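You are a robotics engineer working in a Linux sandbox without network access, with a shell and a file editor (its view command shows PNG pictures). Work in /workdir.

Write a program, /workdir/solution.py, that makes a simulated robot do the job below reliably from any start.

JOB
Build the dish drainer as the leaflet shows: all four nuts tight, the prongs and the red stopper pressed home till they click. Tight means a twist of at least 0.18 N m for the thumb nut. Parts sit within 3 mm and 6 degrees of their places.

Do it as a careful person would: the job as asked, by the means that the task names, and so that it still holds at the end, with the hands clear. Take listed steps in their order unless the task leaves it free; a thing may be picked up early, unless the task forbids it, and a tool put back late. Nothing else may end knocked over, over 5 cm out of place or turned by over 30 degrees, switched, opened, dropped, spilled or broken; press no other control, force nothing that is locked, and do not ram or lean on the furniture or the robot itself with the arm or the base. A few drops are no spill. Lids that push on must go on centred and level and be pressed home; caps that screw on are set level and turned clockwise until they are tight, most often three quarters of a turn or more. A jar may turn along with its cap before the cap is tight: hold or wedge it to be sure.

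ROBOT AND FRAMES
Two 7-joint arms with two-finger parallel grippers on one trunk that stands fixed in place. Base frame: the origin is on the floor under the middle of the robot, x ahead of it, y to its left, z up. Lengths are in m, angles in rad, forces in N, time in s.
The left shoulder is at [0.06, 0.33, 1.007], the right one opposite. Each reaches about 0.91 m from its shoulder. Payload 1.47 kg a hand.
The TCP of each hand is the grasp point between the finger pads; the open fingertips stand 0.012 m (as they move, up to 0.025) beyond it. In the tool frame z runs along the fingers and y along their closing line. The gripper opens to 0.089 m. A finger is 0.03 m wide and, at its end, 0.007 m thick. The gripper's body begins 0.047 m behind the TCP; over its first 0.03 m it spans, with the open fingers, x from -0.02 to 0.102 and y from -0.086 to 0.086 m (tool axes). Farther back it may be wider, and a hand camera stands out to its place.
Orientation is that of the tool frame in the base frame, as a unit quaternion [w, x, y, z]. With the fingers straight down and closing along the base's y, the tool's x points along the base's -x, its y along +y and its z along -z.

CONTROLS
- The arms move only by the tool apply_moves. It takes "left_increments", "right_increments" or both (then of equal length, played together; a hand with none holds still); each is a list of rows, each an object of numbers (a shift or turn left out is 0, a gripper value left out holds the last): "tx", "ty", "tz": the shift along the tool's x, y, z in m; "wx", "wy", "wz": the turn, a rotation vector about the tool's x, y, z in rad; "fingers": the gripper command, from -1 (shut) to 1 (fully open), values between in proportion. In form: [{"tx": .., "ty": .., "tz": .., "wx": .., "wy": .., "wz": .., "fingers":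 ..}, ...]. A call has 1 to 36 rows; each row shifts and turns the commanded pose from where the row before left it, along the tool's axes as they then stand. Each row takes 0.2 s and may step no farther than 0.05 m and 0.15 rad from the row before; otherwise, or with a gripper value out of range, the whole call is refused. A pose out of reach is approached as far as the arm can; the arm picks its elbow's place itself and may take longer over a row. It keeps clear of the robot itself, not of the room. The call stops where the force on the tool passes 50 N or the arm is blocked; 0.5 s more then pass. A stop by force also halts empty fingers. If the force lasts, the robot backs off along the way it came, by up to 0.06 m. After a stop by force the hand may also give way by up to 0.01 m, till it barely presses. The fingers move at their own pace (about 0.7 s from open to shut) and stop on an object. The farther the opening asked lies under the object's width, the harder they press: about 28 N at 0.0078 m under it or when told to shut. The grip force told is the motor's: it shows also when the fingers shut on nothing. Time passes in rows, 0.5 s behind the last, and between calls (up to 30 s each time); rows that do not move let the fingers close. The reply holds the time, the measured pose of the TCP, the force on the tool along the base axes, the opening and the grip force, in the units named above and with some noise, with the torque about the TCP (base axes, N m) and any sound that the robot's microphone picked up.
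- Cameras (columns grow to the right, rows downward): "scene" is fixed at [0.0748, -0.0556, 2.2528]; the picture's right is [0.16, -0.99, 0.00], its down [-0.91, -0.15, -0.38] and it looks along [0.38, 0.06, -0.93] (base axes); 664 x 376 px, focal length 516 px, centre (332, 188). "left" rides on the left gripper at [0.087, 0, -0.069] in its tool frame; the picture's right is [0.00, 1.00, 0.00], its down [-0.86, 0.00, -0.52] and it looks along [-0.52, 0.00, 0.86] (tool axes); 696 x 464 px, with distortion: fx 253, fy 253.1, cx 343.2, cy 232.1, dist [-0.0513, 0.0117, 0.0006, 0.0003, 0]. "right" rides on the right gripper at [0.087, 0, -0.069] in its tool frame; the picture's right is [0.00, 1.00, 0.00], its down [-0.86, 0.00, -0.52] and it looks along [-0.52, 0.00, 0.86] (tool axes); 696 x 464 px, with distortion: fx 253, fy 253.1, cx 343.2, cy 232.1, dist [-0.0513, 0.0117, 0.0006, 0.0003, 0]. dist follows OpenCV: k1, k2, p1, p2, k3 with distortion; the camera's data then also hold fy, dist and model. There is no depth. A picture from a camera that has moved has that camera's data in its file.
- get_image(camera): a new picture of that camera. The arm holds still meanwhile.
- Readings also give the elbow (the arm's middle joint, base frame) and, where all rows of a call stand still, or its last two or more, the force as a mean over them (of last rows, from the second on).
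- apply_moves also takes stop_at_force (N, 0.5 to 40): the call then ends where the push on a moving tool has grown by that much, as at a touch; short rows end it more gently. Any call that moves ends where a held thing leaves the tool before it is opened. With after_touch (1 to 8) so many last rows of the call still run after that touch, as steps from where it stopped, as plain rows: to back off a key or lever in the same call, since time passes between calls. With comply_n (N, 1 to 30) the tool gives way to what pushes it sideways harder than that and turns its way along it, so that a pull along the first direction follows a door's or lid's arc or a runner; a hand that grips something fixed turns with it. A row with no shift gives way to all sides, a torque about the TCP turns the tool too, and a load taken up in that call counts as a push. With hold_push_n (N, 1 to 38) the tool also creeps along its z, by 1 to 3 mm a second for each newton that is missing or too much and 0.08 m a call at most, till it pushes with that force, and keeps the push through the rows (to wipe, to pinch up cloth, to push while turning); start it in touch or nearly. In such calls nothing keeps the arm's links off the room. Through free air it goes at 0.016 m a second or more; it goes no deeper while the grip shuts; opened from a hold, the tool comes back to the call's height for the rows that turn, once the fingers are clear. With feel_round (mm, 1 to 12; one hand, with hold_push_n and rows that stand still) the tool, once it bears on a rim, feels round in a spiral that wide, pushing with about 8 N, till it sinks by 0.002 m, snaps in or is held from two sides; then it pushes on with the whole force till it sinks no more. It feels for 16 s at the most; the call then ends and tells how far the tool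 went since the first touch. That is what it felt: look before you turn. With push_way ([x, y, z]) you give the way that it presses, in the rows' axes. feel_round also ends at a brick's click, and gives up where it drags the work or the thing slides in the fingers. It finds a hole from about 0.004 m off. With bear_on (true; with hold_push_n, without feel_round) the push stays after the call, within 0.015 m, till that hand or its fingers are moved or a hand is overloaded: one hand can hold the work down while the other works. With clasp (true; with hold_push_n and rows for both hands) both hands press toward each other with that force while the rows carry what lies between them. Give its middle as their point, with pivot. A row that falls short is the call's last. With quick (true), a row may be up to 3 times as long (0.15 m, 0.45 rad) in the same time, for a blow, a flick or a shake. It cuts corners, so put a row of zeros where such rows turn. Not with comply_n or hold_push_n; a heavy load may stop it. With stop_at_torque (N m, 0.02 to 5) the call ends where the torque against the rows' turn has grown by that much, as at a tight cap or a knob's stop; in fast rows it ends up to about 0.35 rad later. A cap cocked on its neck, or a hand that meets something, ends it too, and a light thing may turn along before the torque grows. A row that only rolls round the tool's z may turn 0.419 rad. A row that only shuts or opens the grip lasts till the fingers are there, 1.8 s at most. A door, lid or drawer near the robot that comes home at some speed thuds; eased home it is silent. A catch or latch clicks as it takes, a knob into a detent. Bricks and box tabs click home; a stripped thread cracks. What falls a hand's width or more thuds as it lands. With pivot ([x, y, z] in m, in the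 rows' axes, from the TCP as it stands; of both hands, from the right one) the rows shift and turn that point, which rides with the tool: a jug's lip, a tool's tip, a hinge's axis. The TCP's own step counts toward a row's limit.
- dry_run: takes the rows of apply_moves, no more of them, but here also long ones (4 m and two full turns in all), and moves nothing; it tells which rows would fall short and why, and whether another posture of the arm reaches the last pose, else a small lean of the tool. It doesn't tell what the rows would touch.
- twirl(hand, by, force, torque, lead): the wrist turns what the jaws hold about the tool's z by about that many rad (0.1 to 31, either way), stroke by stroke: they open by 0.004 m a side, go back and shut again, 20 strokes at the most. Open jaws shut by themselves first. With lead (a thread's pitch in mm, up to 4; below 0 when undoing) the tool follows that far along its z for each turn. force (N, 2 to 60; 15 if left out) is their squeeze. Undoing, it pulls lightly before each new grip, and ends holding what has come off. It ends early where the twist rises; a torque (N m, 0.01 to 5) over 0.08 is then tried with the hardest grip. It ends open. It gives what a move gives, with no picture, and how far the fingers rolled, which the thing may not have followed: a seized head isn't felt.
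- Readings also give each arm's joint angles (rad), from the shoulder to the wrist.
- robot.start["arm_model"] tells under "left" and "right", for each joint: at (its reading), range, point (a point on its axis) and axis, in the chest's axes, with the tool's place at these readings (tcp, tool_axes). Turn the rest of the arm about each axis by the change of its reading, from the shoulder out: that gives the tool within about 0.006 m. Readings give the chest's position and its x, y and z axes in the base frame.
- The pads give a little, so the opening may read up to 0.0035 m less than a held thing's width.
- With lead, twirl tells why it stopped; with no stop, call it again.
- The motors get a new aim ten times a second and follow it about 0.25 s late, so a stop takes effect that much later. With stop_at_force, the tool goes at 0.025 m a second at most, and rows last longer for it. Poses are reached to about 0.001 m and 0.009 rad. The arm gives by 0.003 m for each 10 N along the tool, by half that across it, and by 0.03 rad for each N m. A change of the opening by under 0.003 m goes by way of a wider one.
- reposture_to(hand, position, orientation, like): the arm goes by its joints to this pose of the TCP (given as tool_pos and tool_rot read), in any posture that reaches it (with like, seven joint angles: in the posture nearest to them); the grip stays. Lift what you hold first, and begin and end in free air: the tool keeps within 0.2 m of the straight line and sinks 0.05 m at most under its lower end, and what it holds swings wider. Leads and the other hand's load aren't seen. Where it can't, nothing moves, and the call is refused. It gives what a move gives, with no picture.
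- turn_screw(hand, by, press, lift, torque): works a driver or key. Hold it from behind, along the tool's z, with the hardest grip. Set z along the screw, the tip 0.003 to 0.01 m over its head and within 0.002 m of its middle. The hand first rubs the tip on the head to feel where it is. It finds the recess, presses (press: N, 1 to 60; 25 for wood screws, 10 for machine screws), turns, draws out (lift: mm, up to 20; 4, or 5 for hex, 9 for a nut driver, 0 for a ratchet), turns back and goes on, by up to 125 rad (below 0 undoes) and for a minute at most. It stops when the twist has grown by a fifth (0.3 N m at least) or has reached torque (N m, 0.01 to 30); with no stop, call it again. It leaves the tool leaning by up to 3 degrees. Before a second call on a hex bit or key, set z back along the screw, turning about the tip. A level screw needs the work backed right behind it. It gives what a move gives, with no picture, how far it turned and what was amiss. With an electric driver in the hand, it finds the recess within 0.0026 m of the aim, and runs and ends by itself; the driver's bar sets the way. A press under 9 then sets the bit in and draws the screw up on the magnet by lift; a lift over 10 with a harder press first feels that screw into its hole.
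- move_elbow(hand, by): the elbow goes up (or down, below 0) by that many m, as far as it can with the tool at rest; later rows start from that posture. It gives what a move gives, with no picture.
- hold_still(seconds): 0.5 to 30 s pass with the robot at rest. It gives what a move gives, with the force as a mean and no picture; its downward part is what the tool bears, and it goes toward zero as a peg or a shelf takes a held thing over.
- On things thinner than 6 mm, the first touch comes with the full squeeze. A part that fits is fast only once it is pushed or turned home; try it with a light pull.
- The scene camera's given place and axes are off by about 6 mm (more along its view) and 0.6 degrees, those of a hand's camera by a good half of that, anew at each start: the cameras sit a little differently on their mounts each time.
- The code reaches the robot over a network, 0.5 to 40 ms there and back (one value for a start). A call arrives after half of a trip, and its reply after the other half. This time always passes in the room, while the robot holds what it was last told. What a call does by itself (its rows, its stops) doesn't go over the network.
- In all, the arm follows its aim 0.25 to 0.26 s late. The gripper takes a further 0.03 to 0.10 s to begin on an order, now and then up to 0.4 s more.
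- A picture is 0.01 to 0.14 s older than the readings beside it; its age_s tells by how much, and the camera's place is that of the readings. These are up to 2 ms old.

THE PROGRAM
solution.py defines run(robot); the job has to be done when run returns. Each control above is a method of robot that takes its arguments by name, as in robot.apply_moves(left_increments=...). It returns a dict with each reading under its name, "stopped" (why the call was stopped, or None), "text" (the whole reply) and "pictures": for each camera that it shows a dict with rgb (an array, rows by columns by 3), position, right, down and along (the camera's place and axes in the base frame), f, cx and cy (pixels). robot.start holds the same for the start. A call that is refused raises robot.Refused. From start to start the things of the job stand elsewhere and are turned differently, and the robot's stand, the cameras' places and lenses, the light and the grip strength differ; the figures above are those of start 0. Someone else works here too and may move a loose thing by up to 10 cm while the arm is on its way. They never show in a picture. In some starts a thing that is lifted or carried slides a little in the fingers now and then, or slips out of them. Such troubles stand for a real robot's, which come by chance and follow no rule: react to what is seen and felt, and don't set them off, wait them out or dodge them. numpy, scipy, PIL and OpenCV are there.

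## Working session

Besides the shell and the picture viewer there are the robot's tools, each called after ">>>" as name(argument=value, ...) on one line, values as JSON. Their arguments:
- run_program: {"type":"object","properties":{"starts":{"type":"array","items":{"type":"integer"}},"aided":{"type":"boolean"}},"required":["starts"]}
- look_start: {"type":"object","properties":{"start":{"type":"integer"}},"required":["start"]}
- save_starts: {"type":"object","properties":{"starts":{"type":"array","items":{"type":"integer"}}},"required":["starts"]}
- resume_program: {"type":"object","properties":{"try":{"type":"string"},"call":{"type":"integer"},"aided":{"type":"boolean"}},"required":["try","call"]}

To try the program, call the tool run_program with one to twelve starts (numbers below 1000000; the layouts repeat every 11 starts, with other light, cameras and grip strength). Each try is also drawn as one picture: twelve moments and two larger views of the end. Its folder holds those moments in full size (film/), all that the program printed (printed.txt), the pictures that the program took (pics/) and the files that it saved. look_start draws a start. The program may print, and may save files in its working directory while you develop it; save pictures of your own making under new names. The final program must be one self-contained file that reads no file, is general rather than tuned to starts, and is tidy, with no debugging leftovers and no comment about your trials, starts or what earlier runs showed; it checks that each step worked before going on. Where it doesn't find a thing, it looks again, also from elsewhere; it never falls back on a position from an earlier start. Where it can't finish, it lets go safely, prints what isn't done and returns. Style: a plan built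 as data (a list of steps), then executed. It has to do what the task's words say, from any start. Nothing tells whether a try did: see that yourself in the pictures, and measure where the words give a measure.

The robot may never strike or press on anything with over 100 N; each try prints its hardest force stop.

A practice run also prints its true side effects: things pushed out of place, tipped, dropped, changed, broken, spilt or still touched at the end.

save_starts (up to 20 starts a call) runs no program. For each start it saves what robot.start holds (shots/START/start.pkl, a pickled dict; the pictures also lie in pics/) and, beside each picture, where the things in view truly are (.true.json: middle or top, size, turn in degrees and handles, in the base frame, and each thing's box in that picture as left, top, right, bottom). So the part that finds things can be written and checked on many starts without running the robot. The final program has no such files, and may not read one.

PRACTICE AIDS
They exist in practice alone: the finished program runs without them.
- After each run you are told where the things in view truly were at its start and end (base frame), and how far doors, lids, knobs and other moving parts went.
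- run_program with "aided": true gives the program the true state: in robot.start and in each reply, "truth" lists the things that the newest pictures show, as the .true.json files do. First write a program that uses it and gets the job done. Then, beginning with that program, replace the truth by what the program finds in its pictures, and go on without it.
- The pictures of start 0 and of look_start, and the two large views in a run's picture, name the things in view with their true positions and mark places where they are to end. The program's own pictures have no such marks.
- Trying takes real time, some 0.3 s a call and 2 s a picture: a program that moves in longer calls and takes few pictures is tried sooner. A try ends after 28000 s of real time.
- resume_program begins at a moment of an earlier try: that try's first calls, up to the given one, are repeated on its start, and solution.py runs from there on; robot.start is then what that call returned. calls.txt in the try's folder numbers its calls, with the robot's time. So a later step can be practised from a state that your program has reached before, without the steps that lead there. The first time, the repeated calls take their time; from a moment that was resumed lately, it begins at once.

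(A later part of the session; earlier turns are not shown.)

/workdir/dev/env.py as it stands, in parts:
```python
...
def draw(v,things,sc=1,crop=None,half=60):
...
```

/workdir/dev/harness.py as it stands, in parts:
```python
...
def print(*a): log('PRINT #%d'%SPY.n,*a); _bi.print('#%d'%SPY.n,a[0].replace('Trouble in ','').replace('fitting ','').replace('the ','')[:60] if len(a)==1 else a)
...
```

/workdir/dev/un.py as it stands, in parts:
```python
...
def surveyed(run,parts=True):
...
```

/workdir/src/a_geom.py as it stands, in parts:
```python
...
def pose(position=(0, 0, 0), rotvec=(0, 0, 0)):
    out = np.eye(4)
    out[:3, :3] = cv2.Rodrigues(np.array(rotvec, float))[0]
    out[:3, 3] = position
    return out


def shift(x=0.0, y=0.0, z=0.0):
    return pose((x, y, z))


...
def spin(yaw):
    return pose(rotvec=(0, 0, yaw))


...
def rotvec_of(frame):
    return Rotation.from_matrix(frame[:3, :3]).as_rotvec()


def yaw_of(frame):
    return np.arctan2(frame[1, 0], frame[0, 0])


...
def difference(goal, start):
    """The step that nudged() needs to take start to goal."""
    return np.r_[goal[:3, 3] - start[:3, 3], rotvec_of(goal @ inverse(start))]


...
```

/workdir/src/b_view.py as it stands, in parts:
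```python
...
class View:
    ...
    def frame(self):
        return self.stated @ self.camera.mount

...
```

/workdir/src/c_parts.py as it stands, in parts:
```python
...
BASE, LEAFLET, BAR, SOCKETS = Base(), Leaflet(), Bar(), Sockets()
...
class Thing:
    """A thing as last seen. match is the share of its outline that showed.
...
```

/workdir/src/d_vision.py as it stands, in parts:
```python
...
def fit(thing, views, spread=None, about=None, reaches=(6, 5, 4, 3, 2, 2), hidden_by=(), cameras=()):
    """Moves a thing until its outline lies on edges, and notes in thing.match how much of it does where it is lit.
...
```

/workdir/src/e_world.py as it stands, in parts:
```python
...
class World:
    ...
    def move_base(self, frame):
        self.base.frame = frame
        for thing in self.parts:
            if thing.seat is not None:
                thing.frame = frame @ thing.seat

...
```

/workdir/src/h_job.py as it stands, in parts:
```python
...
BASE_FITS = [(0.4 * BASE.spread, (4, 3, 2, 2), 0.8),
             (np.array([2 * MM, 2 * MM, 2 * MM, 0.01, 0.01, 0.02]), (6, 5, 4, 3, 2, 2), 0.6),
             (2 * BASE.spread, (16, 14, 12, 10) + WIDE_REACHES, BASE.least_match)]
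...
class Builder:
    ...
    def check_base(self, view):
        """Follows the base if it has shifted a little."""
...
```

>>> run_program(starts=[221,222,223,224,225,226,227,228,229,230,231,242])

```text
start 221: the program ran to its end; ended at 1440 s after 987 calls; force stops 0; side effects: none; picture: runs/029_start221/film.png
truly, at the start (base frame, m): drainer base middle [0.699, -0.097, 0.764], turned -89.0 degrees; beech rail middle [0.645, 0.15, 0.752], turned 0.0 degrees; beech rail middle [0.645, 0.205, 0.752], turned 0.0 degrees; plate hoop middle [0.72, -0.316, 0.791], turned -90.0 degrees; plate hoop middle [0.72, -0.355, 0.791], turned -90.0 degrees; plate hoop middle [0.72, -0.392, 0.791], turned -90.0 degrees; plate hoop middle [0.72, -0.431, 0.791], turned -90.0 degrees; plate hoop middle [0.72, -0.468, 0.791], turned -90.0 degrees; plate hoop middle [0.72, -0.506, 0.791], turned -90.0 degrees; cutlery cup middle [0.783, -0.604, 0.784], turned -87.0 degrees; cutlery cup middle [0.522, -0.481, 0.788], turned 103.0 degrees; thumb nut middle [0.521, 0.283, 0.752], turned -70.0 degrees; thumb nut middle [0.834, 0.335, 0.748], turned -48.0 degrees; thumb nut middle [0.574, 0.268, 0.752], turned -95.0 degrees; thumb nut middle [0.504, 0.397, 0.748], turned 154.0 degrees; glass prong middle [0.486, -0.065, 0.783], turned 179.0 degrees
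truly, at the end (base frame, m): drainer base middle [0.621, -0.092, 0.764], turned -88.0 degrees; beech rail middle [0.702, -0.053, 0.768], turned 92.0 degrees; beech rail middle [0.592, -0.057, 0.768], turned -88.0 degrees; plate hoop middle [0.645, 0.019, 0.807], turned -87.0 degrees; plate hoop middle [0.646, -0.01, 0.807], turned -87.0 degrees; plate hoop middle [0.647, -0.041, 0.807], turned -87.0 degrees; plate hoop middle [0.647, -0.07, 0.807], turned -87.0 degrees; plate hoop middle [0.649, -0.1, 0.807], turned -87.0 degrees; plate hoop middle [0.65, -0.13, 0.807], turned -87.0 degrees; cutlery cup middle [0.698, -0.216, 0.792], turned -41.0 degrees; cutlery cup middle [0.616, -0.22, 0.792], turned 136.0 degrees; thumb nut middle [0.596, -0.167, 0.784], turned -133.0 degrees; thumb nut middle [0.706, -0.163, 0.784], turned -108.0 degrees; thumb nut middle [0.698, 0.057, 0.784], turned -142.0 degrees; thumb nut middle [0.588, 0.053, 0.784], turned 167.0 degrees; glass prong middle [0.537, -0.135, 0.792], turned 166.0 degrees
Trouble in fitting rail 2 of 2: the rail isn't where it was
Trouble in checking the drainer: a hoop leans
The dish drainer is built.

start 222: the program ran to its end; ended at 1294 s after 915 calls; force stops 0; side effects: none; picture: runs/029_start222/film.png
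truly, at the start (base frame, m): drainer base middle [0.535, 0.057, 0.764], turned -93.0 degrees; beech rail middle [0.545, 0.3, 0.752], turned 0.0 degrees; beech rail middle [0.545, 0.355, 0.752], turned 0.0 degrees; plate hoop middle [0.62, -0.167, 0.791], turned -90.0 degrees; plate hoop middle [0.62, -0.205, 0.791], turned -90.0 degrees; plate hoop middle [0.62, -0.243, 0.791], turned -90.0 degrees; plate hoop middle [0.62, -0.281, 0.791], turned -90.0 degrees; plate hoop middle [0.62, -0.319, 0.791], turned -90.0 degrees; plate hoop middle [0.62, -0.357, 0.791], turned -90.0 degrees; cutlery cup middle [0.544, -0.461, 0.784], turned -151.0 degrees; cutlery cup middle [0.853, -0.269, 0.784], turned -172.0 degrees; thumb nut middle [0.467, 0.468, 0.752], turned 51.0 degrees; thumb nut middle [0.738, 0.289, 0.748], turned -149.0 degrees; thumb nut middle [0.804, 0.437, 0.748], turned -145.0 degrees; thumb nut middle [0.518, 0.491, 0.752], turned 72.0 degrees; glass prong middle [0.369, 0.266, 0.783], turned 130.0 degrees
truly, at the end (base frame, m): drainer base middle [0.532, 0.058, 0.764], turned -93.0 degrees; beech rail middle [0.506, 0.095, 0.768], turned -93.0 degrees; beech rail middle [0.616, 0.09, 0.768], turned -93.0 degrees; plate hoop middle [0.557, 0.017, 0.807], turned -92.0 degrees; plate hoop middle [0.558, 0.048, 0.807], turned -92.0 degrees; plate hoop middle [0.56, 0.077, 0.807], turned -92.0 degrees; plate hoop middle [0.562, 0.107, 0.807], turned -92.0 degrees; plate hoop middle [0.565, 0.168, 0.807], turned -92.0 degrees; plate hoop middle [0.564, 0.137, 0.807], turned -92.0 degrees; cutlery cup middle [0.597, -0.072, 0.792], turned -95.0 degrees; cutlery cup middle [0.516, -0.068, 0.792], turned -175.0 degrees; thumb nut middle [0.622,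 0.199, 0.784], turned -54.0 degrees; thumb nut middle [0.61, -0.021, 0.784], turned 162.0 degrees; thumb nut middle [0.512, 0.205, 0.784], turned 138.0 degrees; thumb nut middle [0.5, -0.015, 0.784], turned -89.0 degrees; glass prong middle [0.448, 0.103, 0.792], turned 111.0 degrees
The dish drainer is built.

start 223: the program ran to its end; ended at 1719 s after 1276 calls; force stops 0; side effects: none; picture: runs/029_start223/film.png
truly, at the start (base frame, m): drainer base middle [0.484, -0.002, 0.764], turned 6.0 degrees; beech rail middle [0.495, 0.2, 0.752], turned 0.0 degrees; beech rail middle [0.495, 0.255, 0.752], turned 0.0 degrees; plate hoop middle [0.59, -0.26, 0.791], turned -93.0 degrees; plate hoop middle [0.588, -0.298, 0.791], turned -93.0 degrees; plate hoop middle [0.586, -0.336, 0.791], turned -93.0 degrees; plate hoop middle [0.585, -0.374, 0.791], turned -93.0 degrees; plate hoop middle [0.583, -0.412, 0.791], turned -93.0 degrees; plate hoop middle [0.581, -0.45, 0.791], turned -93.0 degrees; cutlery cup middle [0.475, -0.344, 0.788], turned 178.0 degrees; cutlery cup middle [0.548, -0.562, 0.784], turned 170.0 degrees; thumb nut middle [0.525, 0.473, 0.748], turned 13.0 degrees; thumb nut middle [0.663, 0.397, 0.748], turned 151.0 degrees; thumb nut middle [0.367, 0.312, 0.752], turned 84.0 degrees; thumb nut middle [0.501, 0.385, 0.752], turned -142.0 degrees; glass prong middle [0.628, 0.3, 0.787], turned 91.0 degrees
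truly, at the end (base frame, m): drainer base middle [0.483, 0.002, 0.764], turned 6.0 degrees; beech rail middle [0.449, -0.03, 0.768], turned 6.0 degrees; beech rail middle [0.439, 0.08, 0.768], turned 6.0 degrees; plate hoop middle [0.399, 0.021, 0.807], turned 6.0 degrees; plate hoop middle [0.369, 0.018, 0.807], turned 6.0 degrees; plate hoop middle [0.429, 0.024, 0.807], turned 6.0 degrees; plate hoop middle [0.459, 0.027, 0.807], turned 6.0 degrees; plate hoop middle [0.489, 0.03, 0.807], turned 6.0 degrees; plate hoop middle [0.518, 0.033, 0.807], turned 6.0 degrees; cutlery cup middle [0.603, 0.087, 0.792], turned -148.0 degrees; cutlery cup middle [0.609, 0.005, 0.792], turned -110.0 degrees; thumb nut middle [0.329, 0.069, 0.784], turned -28.0 degrees; thumb nut middle [0.559, -0.018, 0.784], turned 103.0 degrees; thumb nut middle [0.548, 0.092, 0.784], turned 41.0 degrees; thumb nut middle [0.34, -0.04, 0.784], turned 149.0 degrees; glass prong middle [0.531, -0.079, 0.792], turned 53.0 degrees
Trouble in fitting nut 3 of 4: the nut wouldn't go into its place
Trouble in fitting nut 3 of 4: the nut isn't where it was
Trouble in fitting hoop 6 of 6: the hoop isn't where it was
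The dish drainer is built.

start 224: the program ran to its end; ended at 1321 s after 918 calls; force stops 0; side effects: none; picture: runs/029_start224/film.png
truly, at the start (base frame, m): drainer base middle [0.682, 0.021, 0.764], turned -90.0 degrees; beech rail middle [0.645, 0.25, 0.752], turned 0.0 degrees; beech rail middle [0.645, 0.305, 0.752], turned 0.0 degrees; plate hoop middle [0.72, -0.216, 0.791], turned -90.0 degrees; plate hoop middle [0.72, -0.255, 0.791], turned -90.0 degrees; plate hoop middle [0.72, -0.292, 0.791], turned -90.0 degrees; plate hoop middle [0.72, -0.331, 0.791], turned -90.0 degrees; plate hoop middle [0.72, -0.368, 0.791], turned -90.0 degrees; plate hoop middle [0.72, -0.406, 0.791], turned -90.0 degrees; cutlery cup middle [0.504, -0.111, 0.784], turned -4.0 degrees; cutlery cup middle [0.612, -0.27, 0.788], turned 148.0 degrees; thumb nut middle [0.673, 0.433, 0.752], turned -29.0 degrees; thumb nut middle [0.469, 0.266, 0.748], turned 145.0 degrees; thumb nut middle [0.56, 0.375, 0.752], turned -53.0 degrees; thumb nut middle [0.655, 0.378, 0.752], turned 90.0 degrees; glass prong middle [0.462, 0.383, 0.783], turned -117.0 degrees
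truly, at the end (base frame, m): drainer base middle [0.622, 0.025, 0.764], turned -90.0 degrees; beech rail middle [0.593, 0.061, 0.768], turned -90.0 degrees; beech rail middle [0.704, 0.062, 0.768], turned -90.0 degrees; plate hoop middle [0.648, 0.047, 0.807], turned -89.0 degrees; plate hoop middle [0.649, 0.077, 0.807], turned -89.0 degrees; plate hoop middle [0.649, 0.137, 0.807], turned -89.0 degrees; plate hoop middle [0.648, 0.107, 0.807], turned -89.0 degrees; plate hoop middle [0.649, 0.017, 0.807], turned -89.0 degrees; plate hoop middle [0.648, -0.013, 0.807], turned -89.0 degrees; cutlery cup middle [0.694, -0.101, 0.792], turned -17.0 degrees; cutlery cup middle [0.612, -0.102, 0.792], turned 162.0 degrees; thumb nut middle [0.594, -0.049, 0.784], turned -22.0 degrees; thumb nut middle [0.594, 0.171, 0.784], turned 113.0 degrees; thumb nut middle [0.704, 0.171, 0.784], turned -99.0 degrees; thumb nut middle [0.704, -0.049, 0.784], turned 18.0 degrees; glass prong middle [0.536, 0.065, 0.792], turned -147.0 degrees
The dish drainer is built.

start 225: the program ran to its end; ended at 1292 s after 910 calls; force stops 0; side effects: none; picture: runs/029_start225/film.png
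truly, at the start (base frame, m): drainer base middle [0.562, 0.059, 0.764], turned -87.0 degrees; beech rail middle [0.545, 0.3, 0.752], turned 0.0 degrees; beech rail middle [0.545, 0.355, 0.752], turned 0.0 degrees; plate hoop middle [0.62, -0.166, 0.791], turned -90.0 degrees; plate hoop middle [0.62, -0.205, 0.791], turned -90.0 degrees; plate hoop middle [0.62, -0.243, 0.791], turned -90.0 degrees; plate hoop middle [0.62, -0.281, 0.791], turned -90.0 degrees; plate hoop middle [0.62, -0.318, 0.791], turned -90.0 degrees; plate hoop middle [0.62, -0.356, 0.791], turned -90.0 degrees; cutlery cup middle [0.589, -0.459, 0.784], turned 168.0 degrees; cutlery cup middle [0.388, 0.136, 0.784], turned 90.0 degrees; thumb nut middle [0.527, 0.591, 0.748], turned 121.0 degrees; thumb nut middle [0.769, 0.349, 0.748], turned 48.0 degrees; thumb nut middle [0.629, 0.454, 0.752], turned -36.0 degrees; thumb nut middle [0.664, 0.403, 0.752], turned 151.0 degrees; glass prong middle [0.474, 0.586, 0.783], turned 65.0 degrees
truly, at the end (base frame, m): drainer base middle [0.562, 0.06, 0.764], turned -88.0 degrees; beech rail middle [0.532, 0.094, 0.768], turned -88.0 degrees; beech rail middle [0.642, 0.099, 0.768], turned -88.0 degrees; plate hoop middle [0.591, 0.022, 0.807], turned -87.0 degrees; plate hoop middle [0.589, 0.052, 0.807], turned -87.0 degrees; plate hoop middle [0.588, 0.081, 0.807], turned -87.0 degrees; plate hoop middle [0.586, 0.111, 0.807], turned -87.0 degrees; plate hoop middle [0.584, 0.172, 0.807], turned -87.0 degrees; plate hoop middle [0.585, 0.142, 0.807], turned -87.0 degrees; cutlery cup middle [0.639, -0.064, 0.792], turned -129.0 degrees; cutlery cup middle [0.557, -0.068, 0.792], turned 78.0 degrees; thumb nut middle [0.527, 0.204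, 0.784], turned 61.0 degrees; thumb nut middle [0.537, -0.016, 0.784], turned -39.0 degrees; thumb nut middle [0.637, 0.209, 0.784], turned -95.0 degrees; thumb nut middle [0.647, -0.011, 0.784], turned 110.0 degrees; glass prong middle [0.477, 0.016, 0.792], turned -8.0 degrees
The dish drainer is built.

start 226: the program ran to its end; ended at 1510 s after 1049 calls; force stops 0; side effects: none; picture: runs/029_start226/film.png
truly, at the start (base frame, m): drainer base middle [0.635, -0.038, 0.764], turned -87.0 degrees; beech rail middle [0.595, 0.2, 0.752], turned 0.0 degrees; beech rail middle [0.595, 0.255, 0.752], turned 0.0 degrees; plate hoop middle [0.67, -0.266, 0.791], turned -90.0 degrees; plate hoop middle [0.67, -0.304, 0.791], turned -90.0 degrees; plate hoop middle [0.67, -0.343, 0.791], turned -90.0 degrees; plate hoop middle [0.67, -0.381, 0.791], turned -90.0 degrees; plate hoop middle [0.67, -0.418, 0.791], turned -90.0 degrees; plate hoop middle [0.67, -0.456, 0.791], turned -90.0 degrees; cutlery cup middle [0.554, -0.279, 0.788], turned 8.0 degrees; cutlery cup middle [0.447, -0.128, 0.784], turned 4.0 degrees; thumb nut middle [0.64, 0.463, 0.748], turned 127.0 degrees; thumb nut middle [0.478, 0.337, 0.752], turned 110.0 degrees; thumb nut middle [0.808, 0.345, 0.748], turned 177.0 degrees; thumb nut middle [0.491, 0.388, 0.752], turned 115.0 degrees; glass prong middle [0.628, 0.321, 0.787], turned -178.0 degrees
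truly, at the end (base frame, m): drainer base middle [0.593, -0.035, 0.764], turned -87.0 degrees; beech rail middle [0.563, 0.0, 0.768], turned -87.0 degrees; beech rail middle [0.672, 0.006, 0.768], turned -87.0 degrees; plate hoop middle [0.616, 0.048, 0.807], turned -86.0 degrees; plate hoop middle [0.613, 0.078, 0.807], turned -86.0 degrees; plate hoop middle [0.617, 0.018, 0.807], turned -86.0 degrees; plate hoop middle [0.619, -0.012, 0.807], turned -86.0 degrees; plate hoop middle [0.62, -0.042, 0.807], turned -86.0 degrees; plate hoop middle [0.622, -0.071, 0.807], turned -86.0 degrees; cutlery cup middle [0.672, -0.158, 0.792], turned 12.0 degrees; cutlery cup middle [0.59, -0.161, 0.792], turned 7.0 degrees; thumb nut middle [0.667, 0.116, 0.784], turned 71.0 degrees; thumb nut middle [0.557, 0.11, 0.784], turned 34.0 degrees; thumb nut middle [0.678, -0.104, 0.784], turned 120.0 degrees; thumb nut middle [0.568, -0.11, 0.784], turned -36.0 degrees; glass prong middle [0.509, -0.079, 0.792], turned 140.0 degrees
Trouble in fitting nut 4 of 4: the load slipped out of the fingers
The dish drainer is built.

start 227: the program ran to its end; ended at 1680 s after 1302 calls; force stops 0; side effects: none; picture: runs/029_start227/film.png
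truly, at the start (base frame, m): drainer base middle [0.448, 0.062, 0.764], turned -89.0 degrees; beech rail middle [0.395, 0.3, 0.752], turned 0.0 degrees; beech rail middle [0.395, 0.355, 0.752], turned 0.0 degrees; plate hoop middle [0.47, -0.166, 0.791], turned -90.0 degrees; plate hoop middle [0.47, -0.205, 0.791], turned -90.0 degrees; plate hoop middle [0.47, -0.243, 0.791], turned -90.0 degrees; plate hoop middle [0.47, -0.281, 0.791], turned -90.0 degrees; plate hoop middle [0.47, -0.318, 0.791], turned -90.0 degrees; plate hoop middle [0.47, -0.356, 0.791], turned -90.0 degrees; cutlery cup middle [0.529, -0.443, 0.784], turned 177.0 degrees; cutlery cup middle [0.352, -0.269, 0.788], turned -169.0 degrees; thumb nut middle [0.363, 0.413, 0.752], turned -44.0 degrees; thumb nut middle [0.675, 0.434, 0.748], turned 108.0 degrees; thumb nut middle [0.21, 0.205, 0.748], turned -88.0 degrees; thumb nut middle [0.265, 0.582, 0.748], turned -57.0 degrees; glass prong middle [0.219, 0.353, 0.783], turned -17.0 degrees
truly, at the end (base frame, m): drainer base middle [0.447, 0.062, 0.764], turned -89.0 degrees; beech rail middle [0.418, 0.097, 0.768], turned -89.0 degrees; beech rail middle [0.528, 0.099, 0.768], turned -89.0 degrees; plate hoop middle [0.475, 0.023, 0.807], turned -88.0 degrees; plate hoop middle [0.475, 0.053, 0.807], turned -88.0 degrees; plate hoop middle [0.474, 0.083, 0.807], turned -88.0 degrees; plate hoop middle [0.473, 0.113, 0.807], turned -88.0 degrees; plate hoop middle [0.472, 0.174, 0.807], turned -89.0 degrees; plate hoop middle [0.473, 0.142, 0.807], turned -89.0 degrees; cutlery cup middle [0.523, -0.063, 0.792], turned -136.0 degrees; cutlery cup middle [0.44, -0.067, 0.792], turned -138.0 degrees; thumb nut middle [0.416,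 0.207, 0.784], turned -32.0 degrees; thumb nut middle [0.526, 0.209, 0.784], turned 63.0 degrees; thumb nut middle [0.421, -0.013, 0.784], turned -105.0 degrees; thumb nut middle [0.531, -0.01, 0.784], turned -152.0 degrees; glass prong middle [0.359, 0.18, 0.792], turned -151.0 degrees
Trouble in fitting nut 1 of 4: the nut isn't where it was
Trouble in fitting nut 3 of 4: the nut wouldn't go into its place
The dish drainer is built.

start 228: the program ran to its end; ended at 1406 s after 1030 calls; force stops 0; side effects: none; picture: runs/029_start228/film.png
truly, at the start (base frame, m): drainer base middle [0.593, 0.051, 0.764], turned -89.0 degrees; beech rail middle [0.545, 0.3, 0.752], turned 0.0 degrees; beech rail middle [0.545, 0.355, 0.752], turned 0.0 degrees; plate hoop middle [0.62, -0.166, 0.791], turned -90.0 degrees; plate hoop middle [0.62, -0.205, 0.791], turned -90.0 degrees; plate hoop middle [0.62, -0.243, 0.791], turned -90.0 degrees; plate hoop middle [0.62, -0.281, 0.791], turned -90.0 degrees; plate hoop middle [0.62, -0.318, 0.791], turned -90.0 degrees; plate hoop middle [0.62, -0.356, 0.791], turned -90.0 degrees; cutlery cup middle [0.398, 0.049, 0.784], turned -14.0 degrees; cutlery cup middle [0.584, -0.438, 0.784], turned -67.0 degrees; thumb nut middle [0.375, 0.33, 0.748], turned 71.0 degrees; thumb nut middle [0.504, 0.445, 0.752], turned -54.0 degrees; thumb nut middle [0.417, 0.161, 0.748], turned -75.0 degrees; thumb nut middle [0.596, 0.576, 0.748], turned 51.0 degrees; glass prong middle [0.569, 0.485, 0.787], turned -4.0 degrees
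truly, at the end (base frame, m): drainer base middle [0.593, 0.05, 0.764], turned -89.0 degrees; beech rail middle [0.564, 0.085, 0.768], turned -89.0 degrees; beech rail middle [0.674, 0.086, 0.768], turned -89.0 degrees; plate hoop middle [0.618, 0.161, 0.807], turned -89.0 degrees; plate hoop middle [0.621, 0.011, 0.807], turned -89.0 degrees; plate hoop middle [0.62, 0.041, 0.807], turned -89.0 degrees; plate hoop middle [0.62, 0.071, 0.807], turned -89.0 degrees; plate hoop middle [0.619, 0.131, 0.807], turned -89.0 degrees; plate hoop middle [0.62, 0.102, 0.807], turned -89.0 degrees; cutlery cup middle [0.668, -0.076, 0.792], turned -43.0 degrees; cutlery cup middle [0.584, -0.077, 0.792], turned -21.0 degrees; thumb nut middle [0.566, -0.025, 0.784], turned 22.0 degrees; thumb nut middle [0.676, -0.023, 0.784], turned -114.0 degrees; thumb nut middle [0.564, 0.195, 0.784], turned -96.0 degrees; thumb nut middle [0.673, 0.197, 0.784], turned -7.0 degrees; glass prong middle [0.508, 0.009, 0.792], turned -47.0 degrees
The dish drainer is built.

start 229: the program ran to its end; ended at 1481 s after 1052 calls; force stops 0; side effects: none; picture: runs/029_start229/film.png
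truly, at the start (base frame, m): drainer base middle [0.678, 0.055, 0.764], turned -87.0 degrees; beech rail middle [0.645, 0.3, 0.752], turned 0.0 degrees; beech rail middle [0.645, 0.355, 0.752], turned 0.0 degrees; plate hoop middle [0.724, -0.181, 0.791], turned -91.0 degrees; plate hoop middle [0.723, -0.219, 0.791], turned -91.0 degrees; plate hoop middle [0.723, -0.257, 0.791], turned -91.0 degrees; plate hoop middle [0.723, -0.295, 0.791], turned -91.0 degrees; plate hoop middle [0.722, -0.333, 0.791], turned -91.0 degrees; plate hoop middle [0.722, -0.371, 0.791], turned -91.0 degrees; cutlery cup middle [0.491, -0.004, 0.784], turned 14.0 degrees; cutlery cup middle [0.605, -0.222, 0.788], turned -50.0 degrees; thumb nut middle [0.497, 0.114, 0.748], turned -5.0 degrees; thumb nut middle [0.501, 0.215, 0.748], turned 97.0 degrees; thumb nut middle [0.459, 0.421, 0.748], turned -38.0 degrees; thumb nut middle [0.675, 0.438, 0.752], turned -81.0 degrees; glass prong middle [0.517, 0.569, 0.783], turned -74.0 degrees
truly, at the end (base frame, m): drainer base middle [0.59, 0.056, 0.764], turned -87.0 degrees; beech rail middle [0.56, 0.09, 0.768], turned -87.0 degrees; beech rail middle [0.67, 0.096, 0.768], turned -87.0 degrees; plate hoop middle [0.619, 0.018, 0.807], turned -86.0 degrees; plate hoop middle [0.617, 0.048, 0.807], turned -86.0 degrees; plate hoop middle [0.616, 0.078, 0.807], turned -86.0 degrees; plate hoop middle [0.612, 0.168, 0.807], turned -86.0 degrees; plate hoop middle [0.612, 0.138, 0.807], turned -86.0 degrees; plate hoop middle [0.614, 0.108, 0.807], turned -86.0 degrees; cutlery cup middle [0.669, -0.068, 0.792], turned 0.0 degrees; cutlery cup middle [0.587, -0.071, 0.792], turned -33.0 degrees; thumb nut middle [0.665, 0.206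, 0.784], turned -6.0 degrees; thumb nut middle [0.555, 0.2, 0.784], turned 84.0 degrees; thumb nut middle [0.566, -0.02, 0.784], turned -96.0 degrees; thumb nut middle [0.676, -0.014, 0.784], turned -146.0 degrees; glass prong middle [0.506, 0.011, 0.792], turned -146.0 degrees
The dish drainer is built.

start 230: the program ran to its end; ended at 1352 s after 943 calls; force stops 0; side effects: none; picture: runs/029_start230/film.png
truly, at the start (base frame, m): drainer base middle [0.647, 0.001, 0.764], turned -89.0 degrees; beech rail middle [0.583, 0.298, 0.752], turned -176.0 degrees; beech rail middle [0.415, 0.308, 0.748], turned 93.0 degrees; plate hoop middle [0.67, -0.216, 0.791], turned -90.0 degrees; plate hoop middle [0.67, -0.255, 0.791], turned -90.0 degrees; plate hoop middle [0.67, -0.293, 0.791], turned -90.0 degrees; plate hoop middle [0.67, -0.331, 0.791], turned -90.0 degrees; plate hoop middle [0.67, -0.368, 0.791], turned -90.0 degrees; plate hoop middle [0.67, -0.406, 0.791], turned -90.0 degrees; cutlery cup middle [0.538, -0.487, 0.784], turned 143.0 degrees; cutlery cup middle [0.442, -0.021, 0.784], turned -18.0 degrees; thumb nut middle [0.679, 0.376, 0.752], turned 65.0 degrees; thumb nut middle [0.471, 0.245, 0.752], turned 149.0 degrees; thumb nut middle [0.625, 0.512, 0.748], turned -16.0 degrees; thumb nut middle [0.678, 0.427, 0.752], turned -60.0 degrees; glass prong middle [0.84, 0.324, 0.783], turned 119.0 degrees
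truly, at the end (base frame, m): drainer base middle [0.618, 0.005, 0.764], turned -89.0 degrees; beech rail middle [0.699, 0.042, 0.768], turned 91.0 degrees; beech rail middle [0.589, 0.04, 0.768], turned -89.0 degrees; plate hoop middle [0.644, 0.026, 0.807], turned -88.0 degrees; plate hoop middle [0.644, 0.055, 0.807], turned -88.0 degrees; plate hoop middle [0.644, 0.116, 0.807], turned -88.0 degrees; plate hoop middle [0.643, 0.086, 0.807], turned -88.0 degrees; plate hoop middle [0.645, -0.004, 0.807], turned -88.0 degrees; plate hoop middle [0.646, -0.034, 0.807], turned -88.0 degrees; cutlery cup middle [0.691, -0.121, 0.792], turned 174.0 degrees; cutlery cup middle [0.611, -0.122, 0.792], turned -34.0 degrees; thumb nut middle [0.701, -0.068, 0.784], turned -40.0 degrees; thumb nut middle [0.588, 0.15, 0.784], turned 85.0 degrees; thumb nut middle [0.698, 0.152, 0.784], turned -100.0 degrees; thumb nut middle [0.591, -0.07, 0.784], turned 146.0 degrees; glass prong middle [0.53, 0.123, 0.792], turned 90.0 degrees
The dish drainer is built.

start 231: the program ran to its end; ended at 756 s after 508 calls; force stops 0; side effects: none; picture: runs/029_start231/film.png
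truly, at the start (base frame, m): drainer base middle [0.584, -0.036, 0.764], turned -177.0 degrees; beech rail middle [0.595, 0.25, 0.752], turned 0.0 degrees; beech rail middle [0.595, 0.305, 0.752], turned 0.0 degrees; plate hoop middle [0.67, -0.217, 0.791], turned -90.0 degrees; plate hoop middle [0.67, -0.254, 0.791], turned -90.0 degrees; plate hoop middle [0.67, -0.292, 0.791], turned -90.0 degrees; plate hoop middle [0.67, -0.33, 0.791], turned -90.0 degrees; plate hoop middle [0.67, -0.368, 0.791], turned -90.0 degrees; plate hoop middle [0.67, -0.406, 0.791], turned -90.0 degrees; cutlery cup middle [0.538, -0.287, 0.788], turned -19.0 degrees; cutlery cup middle [0.69, -0.469, 0.784], turned 4.0 degrees; thumb nut middle [0.575, 0.15, 0.748], turned -174.0 degrees; thumb nut middle [0.884, 0.334, 0.748], turned 58.0 degrees; thumb nut middle [0.513, 0.131, 0.748], turned -117.0 degrees; thumb nut middle [0.453, 0.158, 0.748], turned 57.0 degrees; glass prong middle [0.507, 0.532, 0.783], turned 154.0 degrees
truly, at the end (base frame, m): drainer base middle [0.529, -0.037, 0.764], turned -178.0 degrees; beech rail middle [0.595, 0.25, 0.752], turned 0.0 degrees; beech rail middle [0.569, -0.113, 0.788], turned 0.0 degrees; plate hoop middle [0.67, -0.217, 0.791], turned -90.0 degrees; plate hoop middle [0.67, -0.254, 0.791], turned -90.0 degrees; plate hoop middle [0.67, -0.292, 0.791], turned -90.0 degrees; plate hoop middle [0.67, -0.33, 0.791], turned -90.0 degrees; plate hoop middle [0.67, -0.368, 0.791], turned -90.0 degrees; plate hoop middle [0.67, -0.406, 0.791], turned -90.0 degrees; cutlery cup middle [0.538, -0.287, 0.788], turned -19.0 degrees; cutlery cup middle [0.69, -0.469, 0.784], turned 4.0 degrees; thumb nut middle [0.575, 0.15, 0.748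], turned -174.0 degrees; thumb nut middle [0.884, 0.334, 0.748], turned 58.0 degrees; thumb nut middle [0.513, 0.131, 0.748], turned -117.0 degrees; thumb nut middle [0.453, 0.158, 0.748], turned 57.0 degrees; glass prong middle [0.507, 0.532, 0.783], turned 154.0 degrees
Trouble in fitting rail 1 of 2: the rail wouldn't go into its place
Trouble in fitting rail 1 of 2: the rail didn't come free
Trouble in fitting rail 1 of 2: the rail didn't come free
Trouble in fitting rail 1 of 2: the rail didn't come free
Trouble in fitting rail 1 of 2: the rail didn't come free
Trouble in fitting rail 1 of 2: the rail didn't come free
Trouble in fitting rail 1 of 2: the rail didn't come free
Trouble in fitting rail 1 of 2: the rail didn't come free
Not done: fitting rail 1 of 2, fitting rail 2 of 2, fitting nut 1 of 4, tightening nut 1 of 4, fitting nut 2 of 4, tightening nut 2 of 4, fitting nut 3 of 4, tightening nut 3 of 4, fitting nut 4 of 4, tightening nut 4 of 4, placing the base for the hoops, fitting hoop 1 of 6, fitting hoop 2 of 6, fitting hoop 3 of 6, fitting hoop 4 of 6, fitting hoop 5 of 6, fitting hoop 6 of 6, fitting stopper 1 of 1, fitting green cup 1 of 1, fitting pink cup 1 of 1, fitting prong 1 of 3, fitting prong 2 of 3, fitting prong 3 of 3, straightening hoop 6, straightening hoop 5, straightening hoop 4, straightening hoop 3, straightening hoop 2, straightening hoop 1, checking the drainer, taking the hands away

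start 242: the program ran to its end; ended at 1434 s after 998 calls; force stops 0; side effects: none; picture: runs/029_start242/film.png
truly, at the start (base frame, m): drainer base middle [0.584, -0.036, 0.764], turned -177.0 degrees; beech rail middle [0.595, 0.25, 0.752], turned 0.0 degrees; beech rail middle [0.595, 0.305, 0.752], turned 0.0 degrees; plate hoop middle [0.67, -0.217, 0.791], turned -90.0 degrees; plate hoop middle [0.67, -0.254, 0.791], turned -90.0 degrees; plate hoop middle [0.67, -0.292, 0.791], turned -90.0 degrees; plate hoop middle [0.67, -0.33, 0.791], turned -90.0 degrees; plate hoop middle [0.67, -0.368, 0.791], turned -90.0 degrees; plate hoop middle [0.67, -0.406, 0.791], turned -90.0 degrees; cutlery cup middle [0.538, -0.287, 0.788], turned -19.0 degrees; cutlery cup middle [0.69, -0.469, 0.784], turned 4.0 degrees; thumb nut middle [0.575, 0.15, 0.748], turned -174.0 degrees; thumb nut middle [0.884, 0.334, 0.748], turned 58.0 degrees; thumb nut middle [0.513, 0.131, 0.748], turned -117.0 degrees; thumb nut middle [0.453, 0.158, 0.748], turned 57.0 degrees; glass prong middle [0.507, 0.532, 0.783], turned 154.0 degrees
truly, at the end (base frame, m): drainer base middle [0.58, -0.033, 0.764], turned -178.0 degrees; beech rail middle [0.615, -0.004, 0.768], turned 2.0 degrees; beech rail middle [0.62, -0.113, 0.768], turned 2.0 degrees; plate hoop middle [0.543, -0.062, 0.807], turned 3.0 degrees; plate hoop middle [0.572, -0.061, 0.807], turned 3.0 degrees; plate hoop middle [0.603, -0.059, 0.807], turned 3.0 degrees; plate hoop middle [0.632, -0.057, 0.807], turned 3.0 degrees; plate hoop middle [0.693, -0.055, 0.807], turned 3.0 degrees; plate hoop middle [0.661, -0.057, 0.807], turned 3.0 degrees; cutlery cup middle [0.457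, -0.111, 0.792], turned 11.0 degrees; cutlery cup middle [0.453, -0.029, 0.792], turned 64.0 degrees; thumb nut middle [0.51, -0.118, 0.784], turned 143.0 degrees; thumb nut middle [0.505, -0.009, 0.784], turned -19.0 degrees; thumb nut middle [0.725, 0.001, 0.784], turned 168.0 degrees; thumb nut middle [0.729, -0.109, 0.784], turned 39.0 degrees; glass prong middle [0.696, 0.058, 0.792], turned 96.0 degrees
Trouble in fitting rail 2 of 2: the rail isn't where it was
The dish drainer is built.
```

```bash
cd /workdir; grep -n get_image runs/029_start231/calls.txt | awk '{printf "%s(%s) ",$1,$2}' | cut -c1-1500; echo; sed -n 118,200p runs/029_start231/calls.txt | awk '{printf "%s:%s:%s ",$1,$2,substr($4,1,3)}'; echo; ls runs/029_start231/pics/*.png | xargs -n1 basename | sort -n | tr '\n' ' '; cat dev/un.py
```

```text
8:8(14.9) 15:15(22.7) 19:19(28.1) 23:23(33.3) 28:28(39.5) 35:35(47.2) 39:39(52.6) 43:43(57.8) 45:45(62.7) 48:48(67.2) 51:51(70.8) 54:54(74.3) 57:57(77.8) 61:61(82.6) 66:66(88.4) 71:71(94.3) 80:80(108.1) 83:83(111.8) 86:86(115.4) 89:89(118.9) 92:92(122.4) 96:96(127.2) 100:100(132.0) 105:105(137.7) 112:112(178.8) 119:119(191.4) 125:125(198.8) 127:127(203.2) 135:135(213.9) 137:137(216.9) 143:143(221.9) 148:148(226.3) 163:163(246.8) 166:166(250.8) 169:169(254.5) 172:172(258.0) 175:175(262.2) 179:179(267.0) 184:184(272.8) 189:189(278.7) 194:194(294.4) 196:196(296.9) 215:215(321.4) 218:218(325.1) 221:221(328.8) 224:224(332.2) 227:227(335.7) 231:231(340.5) 236:236(346.3) 241:241(352.2) 246:246(368.5) 248:248(371.0) 264:264(390.3) 267:267(394.0) 270:270(397.7) 273:273(401.2) 276:276(404.7) 280:280(409.5) 285:285(415.4) 290:290(421.5) 295:295(439.6) 297:297(442.1) 313:313(461.4) 316:316(465.1) 320:320(469.9) 323:323(474.2) 326:326(477.6) 330:330(482.4) 334:334(487.2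) 339:339(493.1) 344:344(513.2) 346:346(515.8) 362:362(535.6) 365:365(539.6) 369:369(544.4) 372:372(547.8) 375:375(551.5) 379:379(556.3) 383:383(561.1) 388:388(567.0) 393:393(587.5) 395:395(590.1) 411:411(609.6) 414:414(613.3) 418:418(618.1) 421:421(621.6) 424:424(625.1) 428:428(629.9) 432:432(634.7) 437:437(640.6) 442:442(661.8) 444:444(664.4) 460:460(683.5) 463:463(687.2) 467:467(692.0) 470:470(695.7) 473:473(699.3) 477:477(704.1) 481:481(708.9) 486:486(714.8) 491:491(734.9) 493:493(737.5) 

118:191.4:app 119:191.4:get 120:192.4:app 121:194.4:app 122:195.6:rep 123:197.5:app 124:198.8:rep 125:198.8:get 126:203.2:app 127:203.2:get 128:203.9:app 129:205.5:app 130:206.4:app 131:209.1:app 132:210.4:app 133:211.9:app 134:213.8:app 135:213.9:get 136:216.9:app 137:216.9:get 138:217.7:app 139:218.4:app 140:219.1:app 141:220.6:app 142:221.9:app 143:221.9:get 144:222.7:app 145:223.4:app 146:224.1:app 147:226.3:app 148:226.3:get 149:227.5:app 150:228.9:app 151:230.1:app 152:231.2:app 153:232.4:app 154:233.5:app 155:234.7:app 156:235.6:app 157:236.7:app 158:238.8:app 159:240.9:app 160:243.0:app 161:244.9:app 162:246.8:app 163:246.8:get 164:248.8:app 165:250.8:app 166:250.8:get 167:252.6:app 168:254.5:app 169:254.5:get 170:256.1:app 171:258.0:app 172:258.0:get 173:260.3:app 174:262.2:app 175:262.2:get 176:263.2:app 177:265.1:app 178:267.0:app 179:267.0:get 180:268.0:app 181:269.9:app 182:270.9:rep 183:272.8:app 184:272.8:get 185:273.8:app 186:275.7:app 187:277.6:app 188:278.7:rep 189:278.7:get 190:288.5:app 191:290.4:app 192:292.3:app 193:294.4:app 194:294.4:get 195:296.9:app 196:296.9:get 197:297.8:app 198:299.9:app 199:301.1:app 200:302.2:app 
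000_left.png 000_right.png 000_scene.png 010_left.png 018_left.png 023_left.png 028_left.png 034_right.png 043_right.png 048_right.png 053_right.png 055_right.png 059_right.png 063_right.png 066_right.png 070_right.png 075_right.png 081_right.png 087_right.png 098_left.png 102_left.png 105_left.png 109_left.png 112_left.png 117_left.png 122_left.png 127_left.png 136_left.png 144_left.png 151_left.png 153_left.png 162_left.png 164_left.png 171_left.png 176_left.png 192_right.png 196_right.png 199_right.png 202_right.png 206_right.png 210_right.png 215_right.png 221_right.png 227_right.png 229_right.png 249_right.png 253_right.png 256_right.png 259_right.png 262_right.png 266_right.png 272_right.png 277_right.png 283_right.png 285_right.png 302_right.png 305_right.png 308_right.png 311_right.png 315_right.png 319_right.png 324_right.png 329_right.png 335_right.png 337_right.png 354_right.png 357_right.png 361_right.png 364_right.png 367_right.png 372_right.png 376_right.png 381_right.png 387_right.png 389_right.png 405_right.png 409_right.png 413_right.png 416_right.png 419_right.png 423_right.png 427_right.png 433_right.png 438_right.png 440_right.png 457_right.png 460_right.png 464_right.png 467_right.png 470_right.png 475_right.png 479_right.png 484_right.png 489_right.png 492_right.png 508_right.png 511_right.png 515_right.png 518_right.png 521_right.png 526_right.png 530_right.png 535_right.png 540_right.png 543_right.png from env import *
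def files(run): return [f for f in sorted(glob.glob(f'/workdir/runs/{run}/pics/*.png'),key=lambda f:int(os.path.basename(f).split('_')[0])) if '/000_' not in f]
def calls(run): return [(int(l.split()[0]),float(l.split()[1])) for l in open(f'/workdir/runs/{run}/calls.txt') if 'get_image' in l]
def surveyed(run,parts=True):
    B=builder(int(run.split('start')[1])); W=B.world; cams=[a.camera for a in B.arms]
    V=[View(picture(f),cams['right' in f],0.0887) for f in files(run)]
    for c in cams: balance_colours(c,[v for v in V[:8] if v.camera is c])
    B.find_base(V[:8],cams)
    W.leaflet=fit([t for t in sweep(LEAFLET,V[:8],WORK_AREA,TABLE,8) if abs(yaw_of(t.frame))<1][0],V[:8])
    fit(W.base,V[:24],reaches=WIDE_REACHES,cameras=cams)
    for kinds in ([RAIL],PARTS)*parts:
        W.parts=[]; W.update(V[:24],WORK_AREA,kinds); W.map_table(V[:24])
    return B,V
if __name__=='__main__':
    run=sys.argv[1]
    for i,(f,c) in enumerate(zip(files(run),calls(run))):
        if int(sys.argv[2])<=i<int(sys.argv[3]):
            p=json.load(open(f[:-4]+'.json')); p['rgb']=np.zeros((4,4,3)); v=View(p,Camera(),0.05); print(i,c,'lr'['right' in f],(v.tool[:3,3]*1000).round().astype(int))
```

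View /workdir/runs/029_start231/film.png

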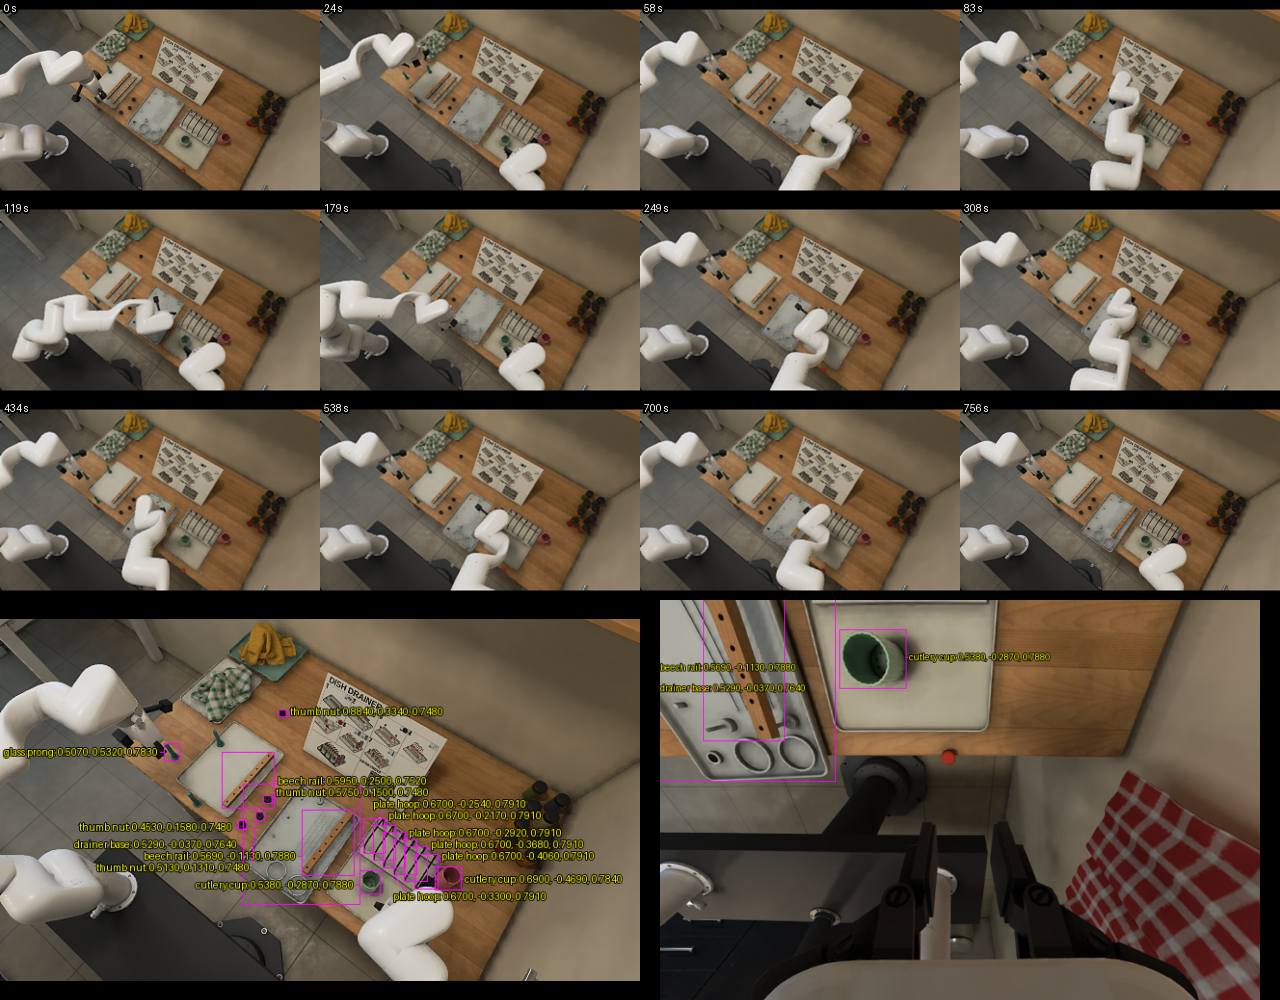

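```bash
cd /workdir/dev; python un.py 029_start231 23 43; cat > t35.py <<'E'
from un import *
B,V=surveyed('029_start231',False); W=B.world
print('base',W.base.position*1000,np.degrees(yaw_of(W.base.frame)),W.base.match,[difference(a.camera.mount,pose())*1000 for a in B.arms])
pickle.dump((W.base.frame,[(a.camera.mount,a.camera.balance) for a in B.arms]),open('../tmp/s231.pkl','wb'))
ims=[]
for i,op in ((24,.022),(25,.022),(28,.022),(29,.022),(30,.022),(31,.022)):
    v=V[i]; v.opening=op
    if i==25: W.move_base(shift(x=-.052)@W.base.frame)
    for sp,re,en in BASE_FITS:
        b=fit(Thing(BASE,W.base.frame),[v],sp,None,re); print(i,b.position*1000,rotvec_of(b.frame@spin(np.pi))*1000,round(b.match,2))
    try: B.check_base(v)
    except Trouble as e: print(e)
    ims.append(draw(v,[W.base]))
cv2.imwrite('../tmp/a.png',np.vstack([np.hstack(ims[i:i+2]) for i in (0,2,4)])[...,::-1])
E
python t35.py
```

```text
23 (105, 137.7) l [550 -47 903]
24 (112, 178.8) l [412  17 889]
25 (119, 191.4) l [358  17 890]
26 (125, 198.8) l [590 308 890]
27 (127, 203.2) l [591 306 793]
28 (135, 213.9) l [ 569 -110  895]
29 (137, 216.9) l [ 568 -110  833]
30 (143, 221.9) l [ 569 -111  833]
31 (148, 226.3) l [ 570 -110  812]
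32 (163, 246.8) r [ 580 -127  965]
33 (166, 250.8) r [ 502 -202  935]
34 (169, 254.5) r [ 532 -106  964]
35 (172, 258.0) r [535 -35 949]
36 (175, 262.2) r [ 565 -144  904]
37 (179, 267.0) r [ 582 -113  889]
38 (184, 272.8) r [ 576 -102  888]
39 (189, 278.7) r [541 -92 905]
40 (194, 294.4) r [ 572 -107  892]
41 (196, 296.9) r [ 573 -107  843]
42 (215, 321.4) r [ 579 -127  964]
base [583.73 -35.25 740.  ] -177.00745299643557 0.9111458771917483 [array([ 1.1 ,  1.44, -6.31,  5.01,  3.7 ,  3.44]), array([-5.76,  1.98, -1.55,  3.8 ,  3.57,  4.62])]
24 [584.21 -34.42 740.  ] [ 0.    0.   52.03] 0.88
24 [584.31 -34.54 739.42] [ 0.93  0.51 52.31] 0.95
24 [584.21 -34.41 740.  ] [ 0.    0.   52.01] 0.88
25 [531.34 -31.16 740.  ] [ 0.    0.   71.47] 0.8
25 [531.51 -31.27 739.21] [ 0.57 -0.25 72.43] 0.89
25 [531.32 -30.95 740.  ] [ 0.    0.   72.59] 0.82
28 [531.45 -31.45 740.  ] [ 0.   0.  71.3] 0.75
28 [531.44 -31.68 740.43] [-0.95  2.12 72.64] 0.75
28 [531.45 -31.45 740.  ] [ 0.   0.  71.3] 0.75
29 [531.19 -30.91 740.  ] [ 0.    0.   69.22] 0.79
29 [531.17 -31.81 740.66] [ 1.61  2.35 72.94] 0.84
29 [531.19 -30.89 740.  ] [ 0.    0.   69.25] 0.78
30 [531.28 -30.95 740.  ] [ 0.    0.   68.91] 0.8
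30 [531.34 -31.86 740.53] [ 2.53  2.56 72.8 ] 0.83
30 [531.28 -30.94 740.  ] [ 0.  0. 69.] 0.8
31 [531.27 -30.7  740.  ] [ 0.   0.  62.9] 0.9
31 [531.36 -31.98 741.06] [-0.74  3.53 73.93] 0.92
31 [531.28 -30.71 740.  ] [ 0.   0.  62.7] 0.9
```

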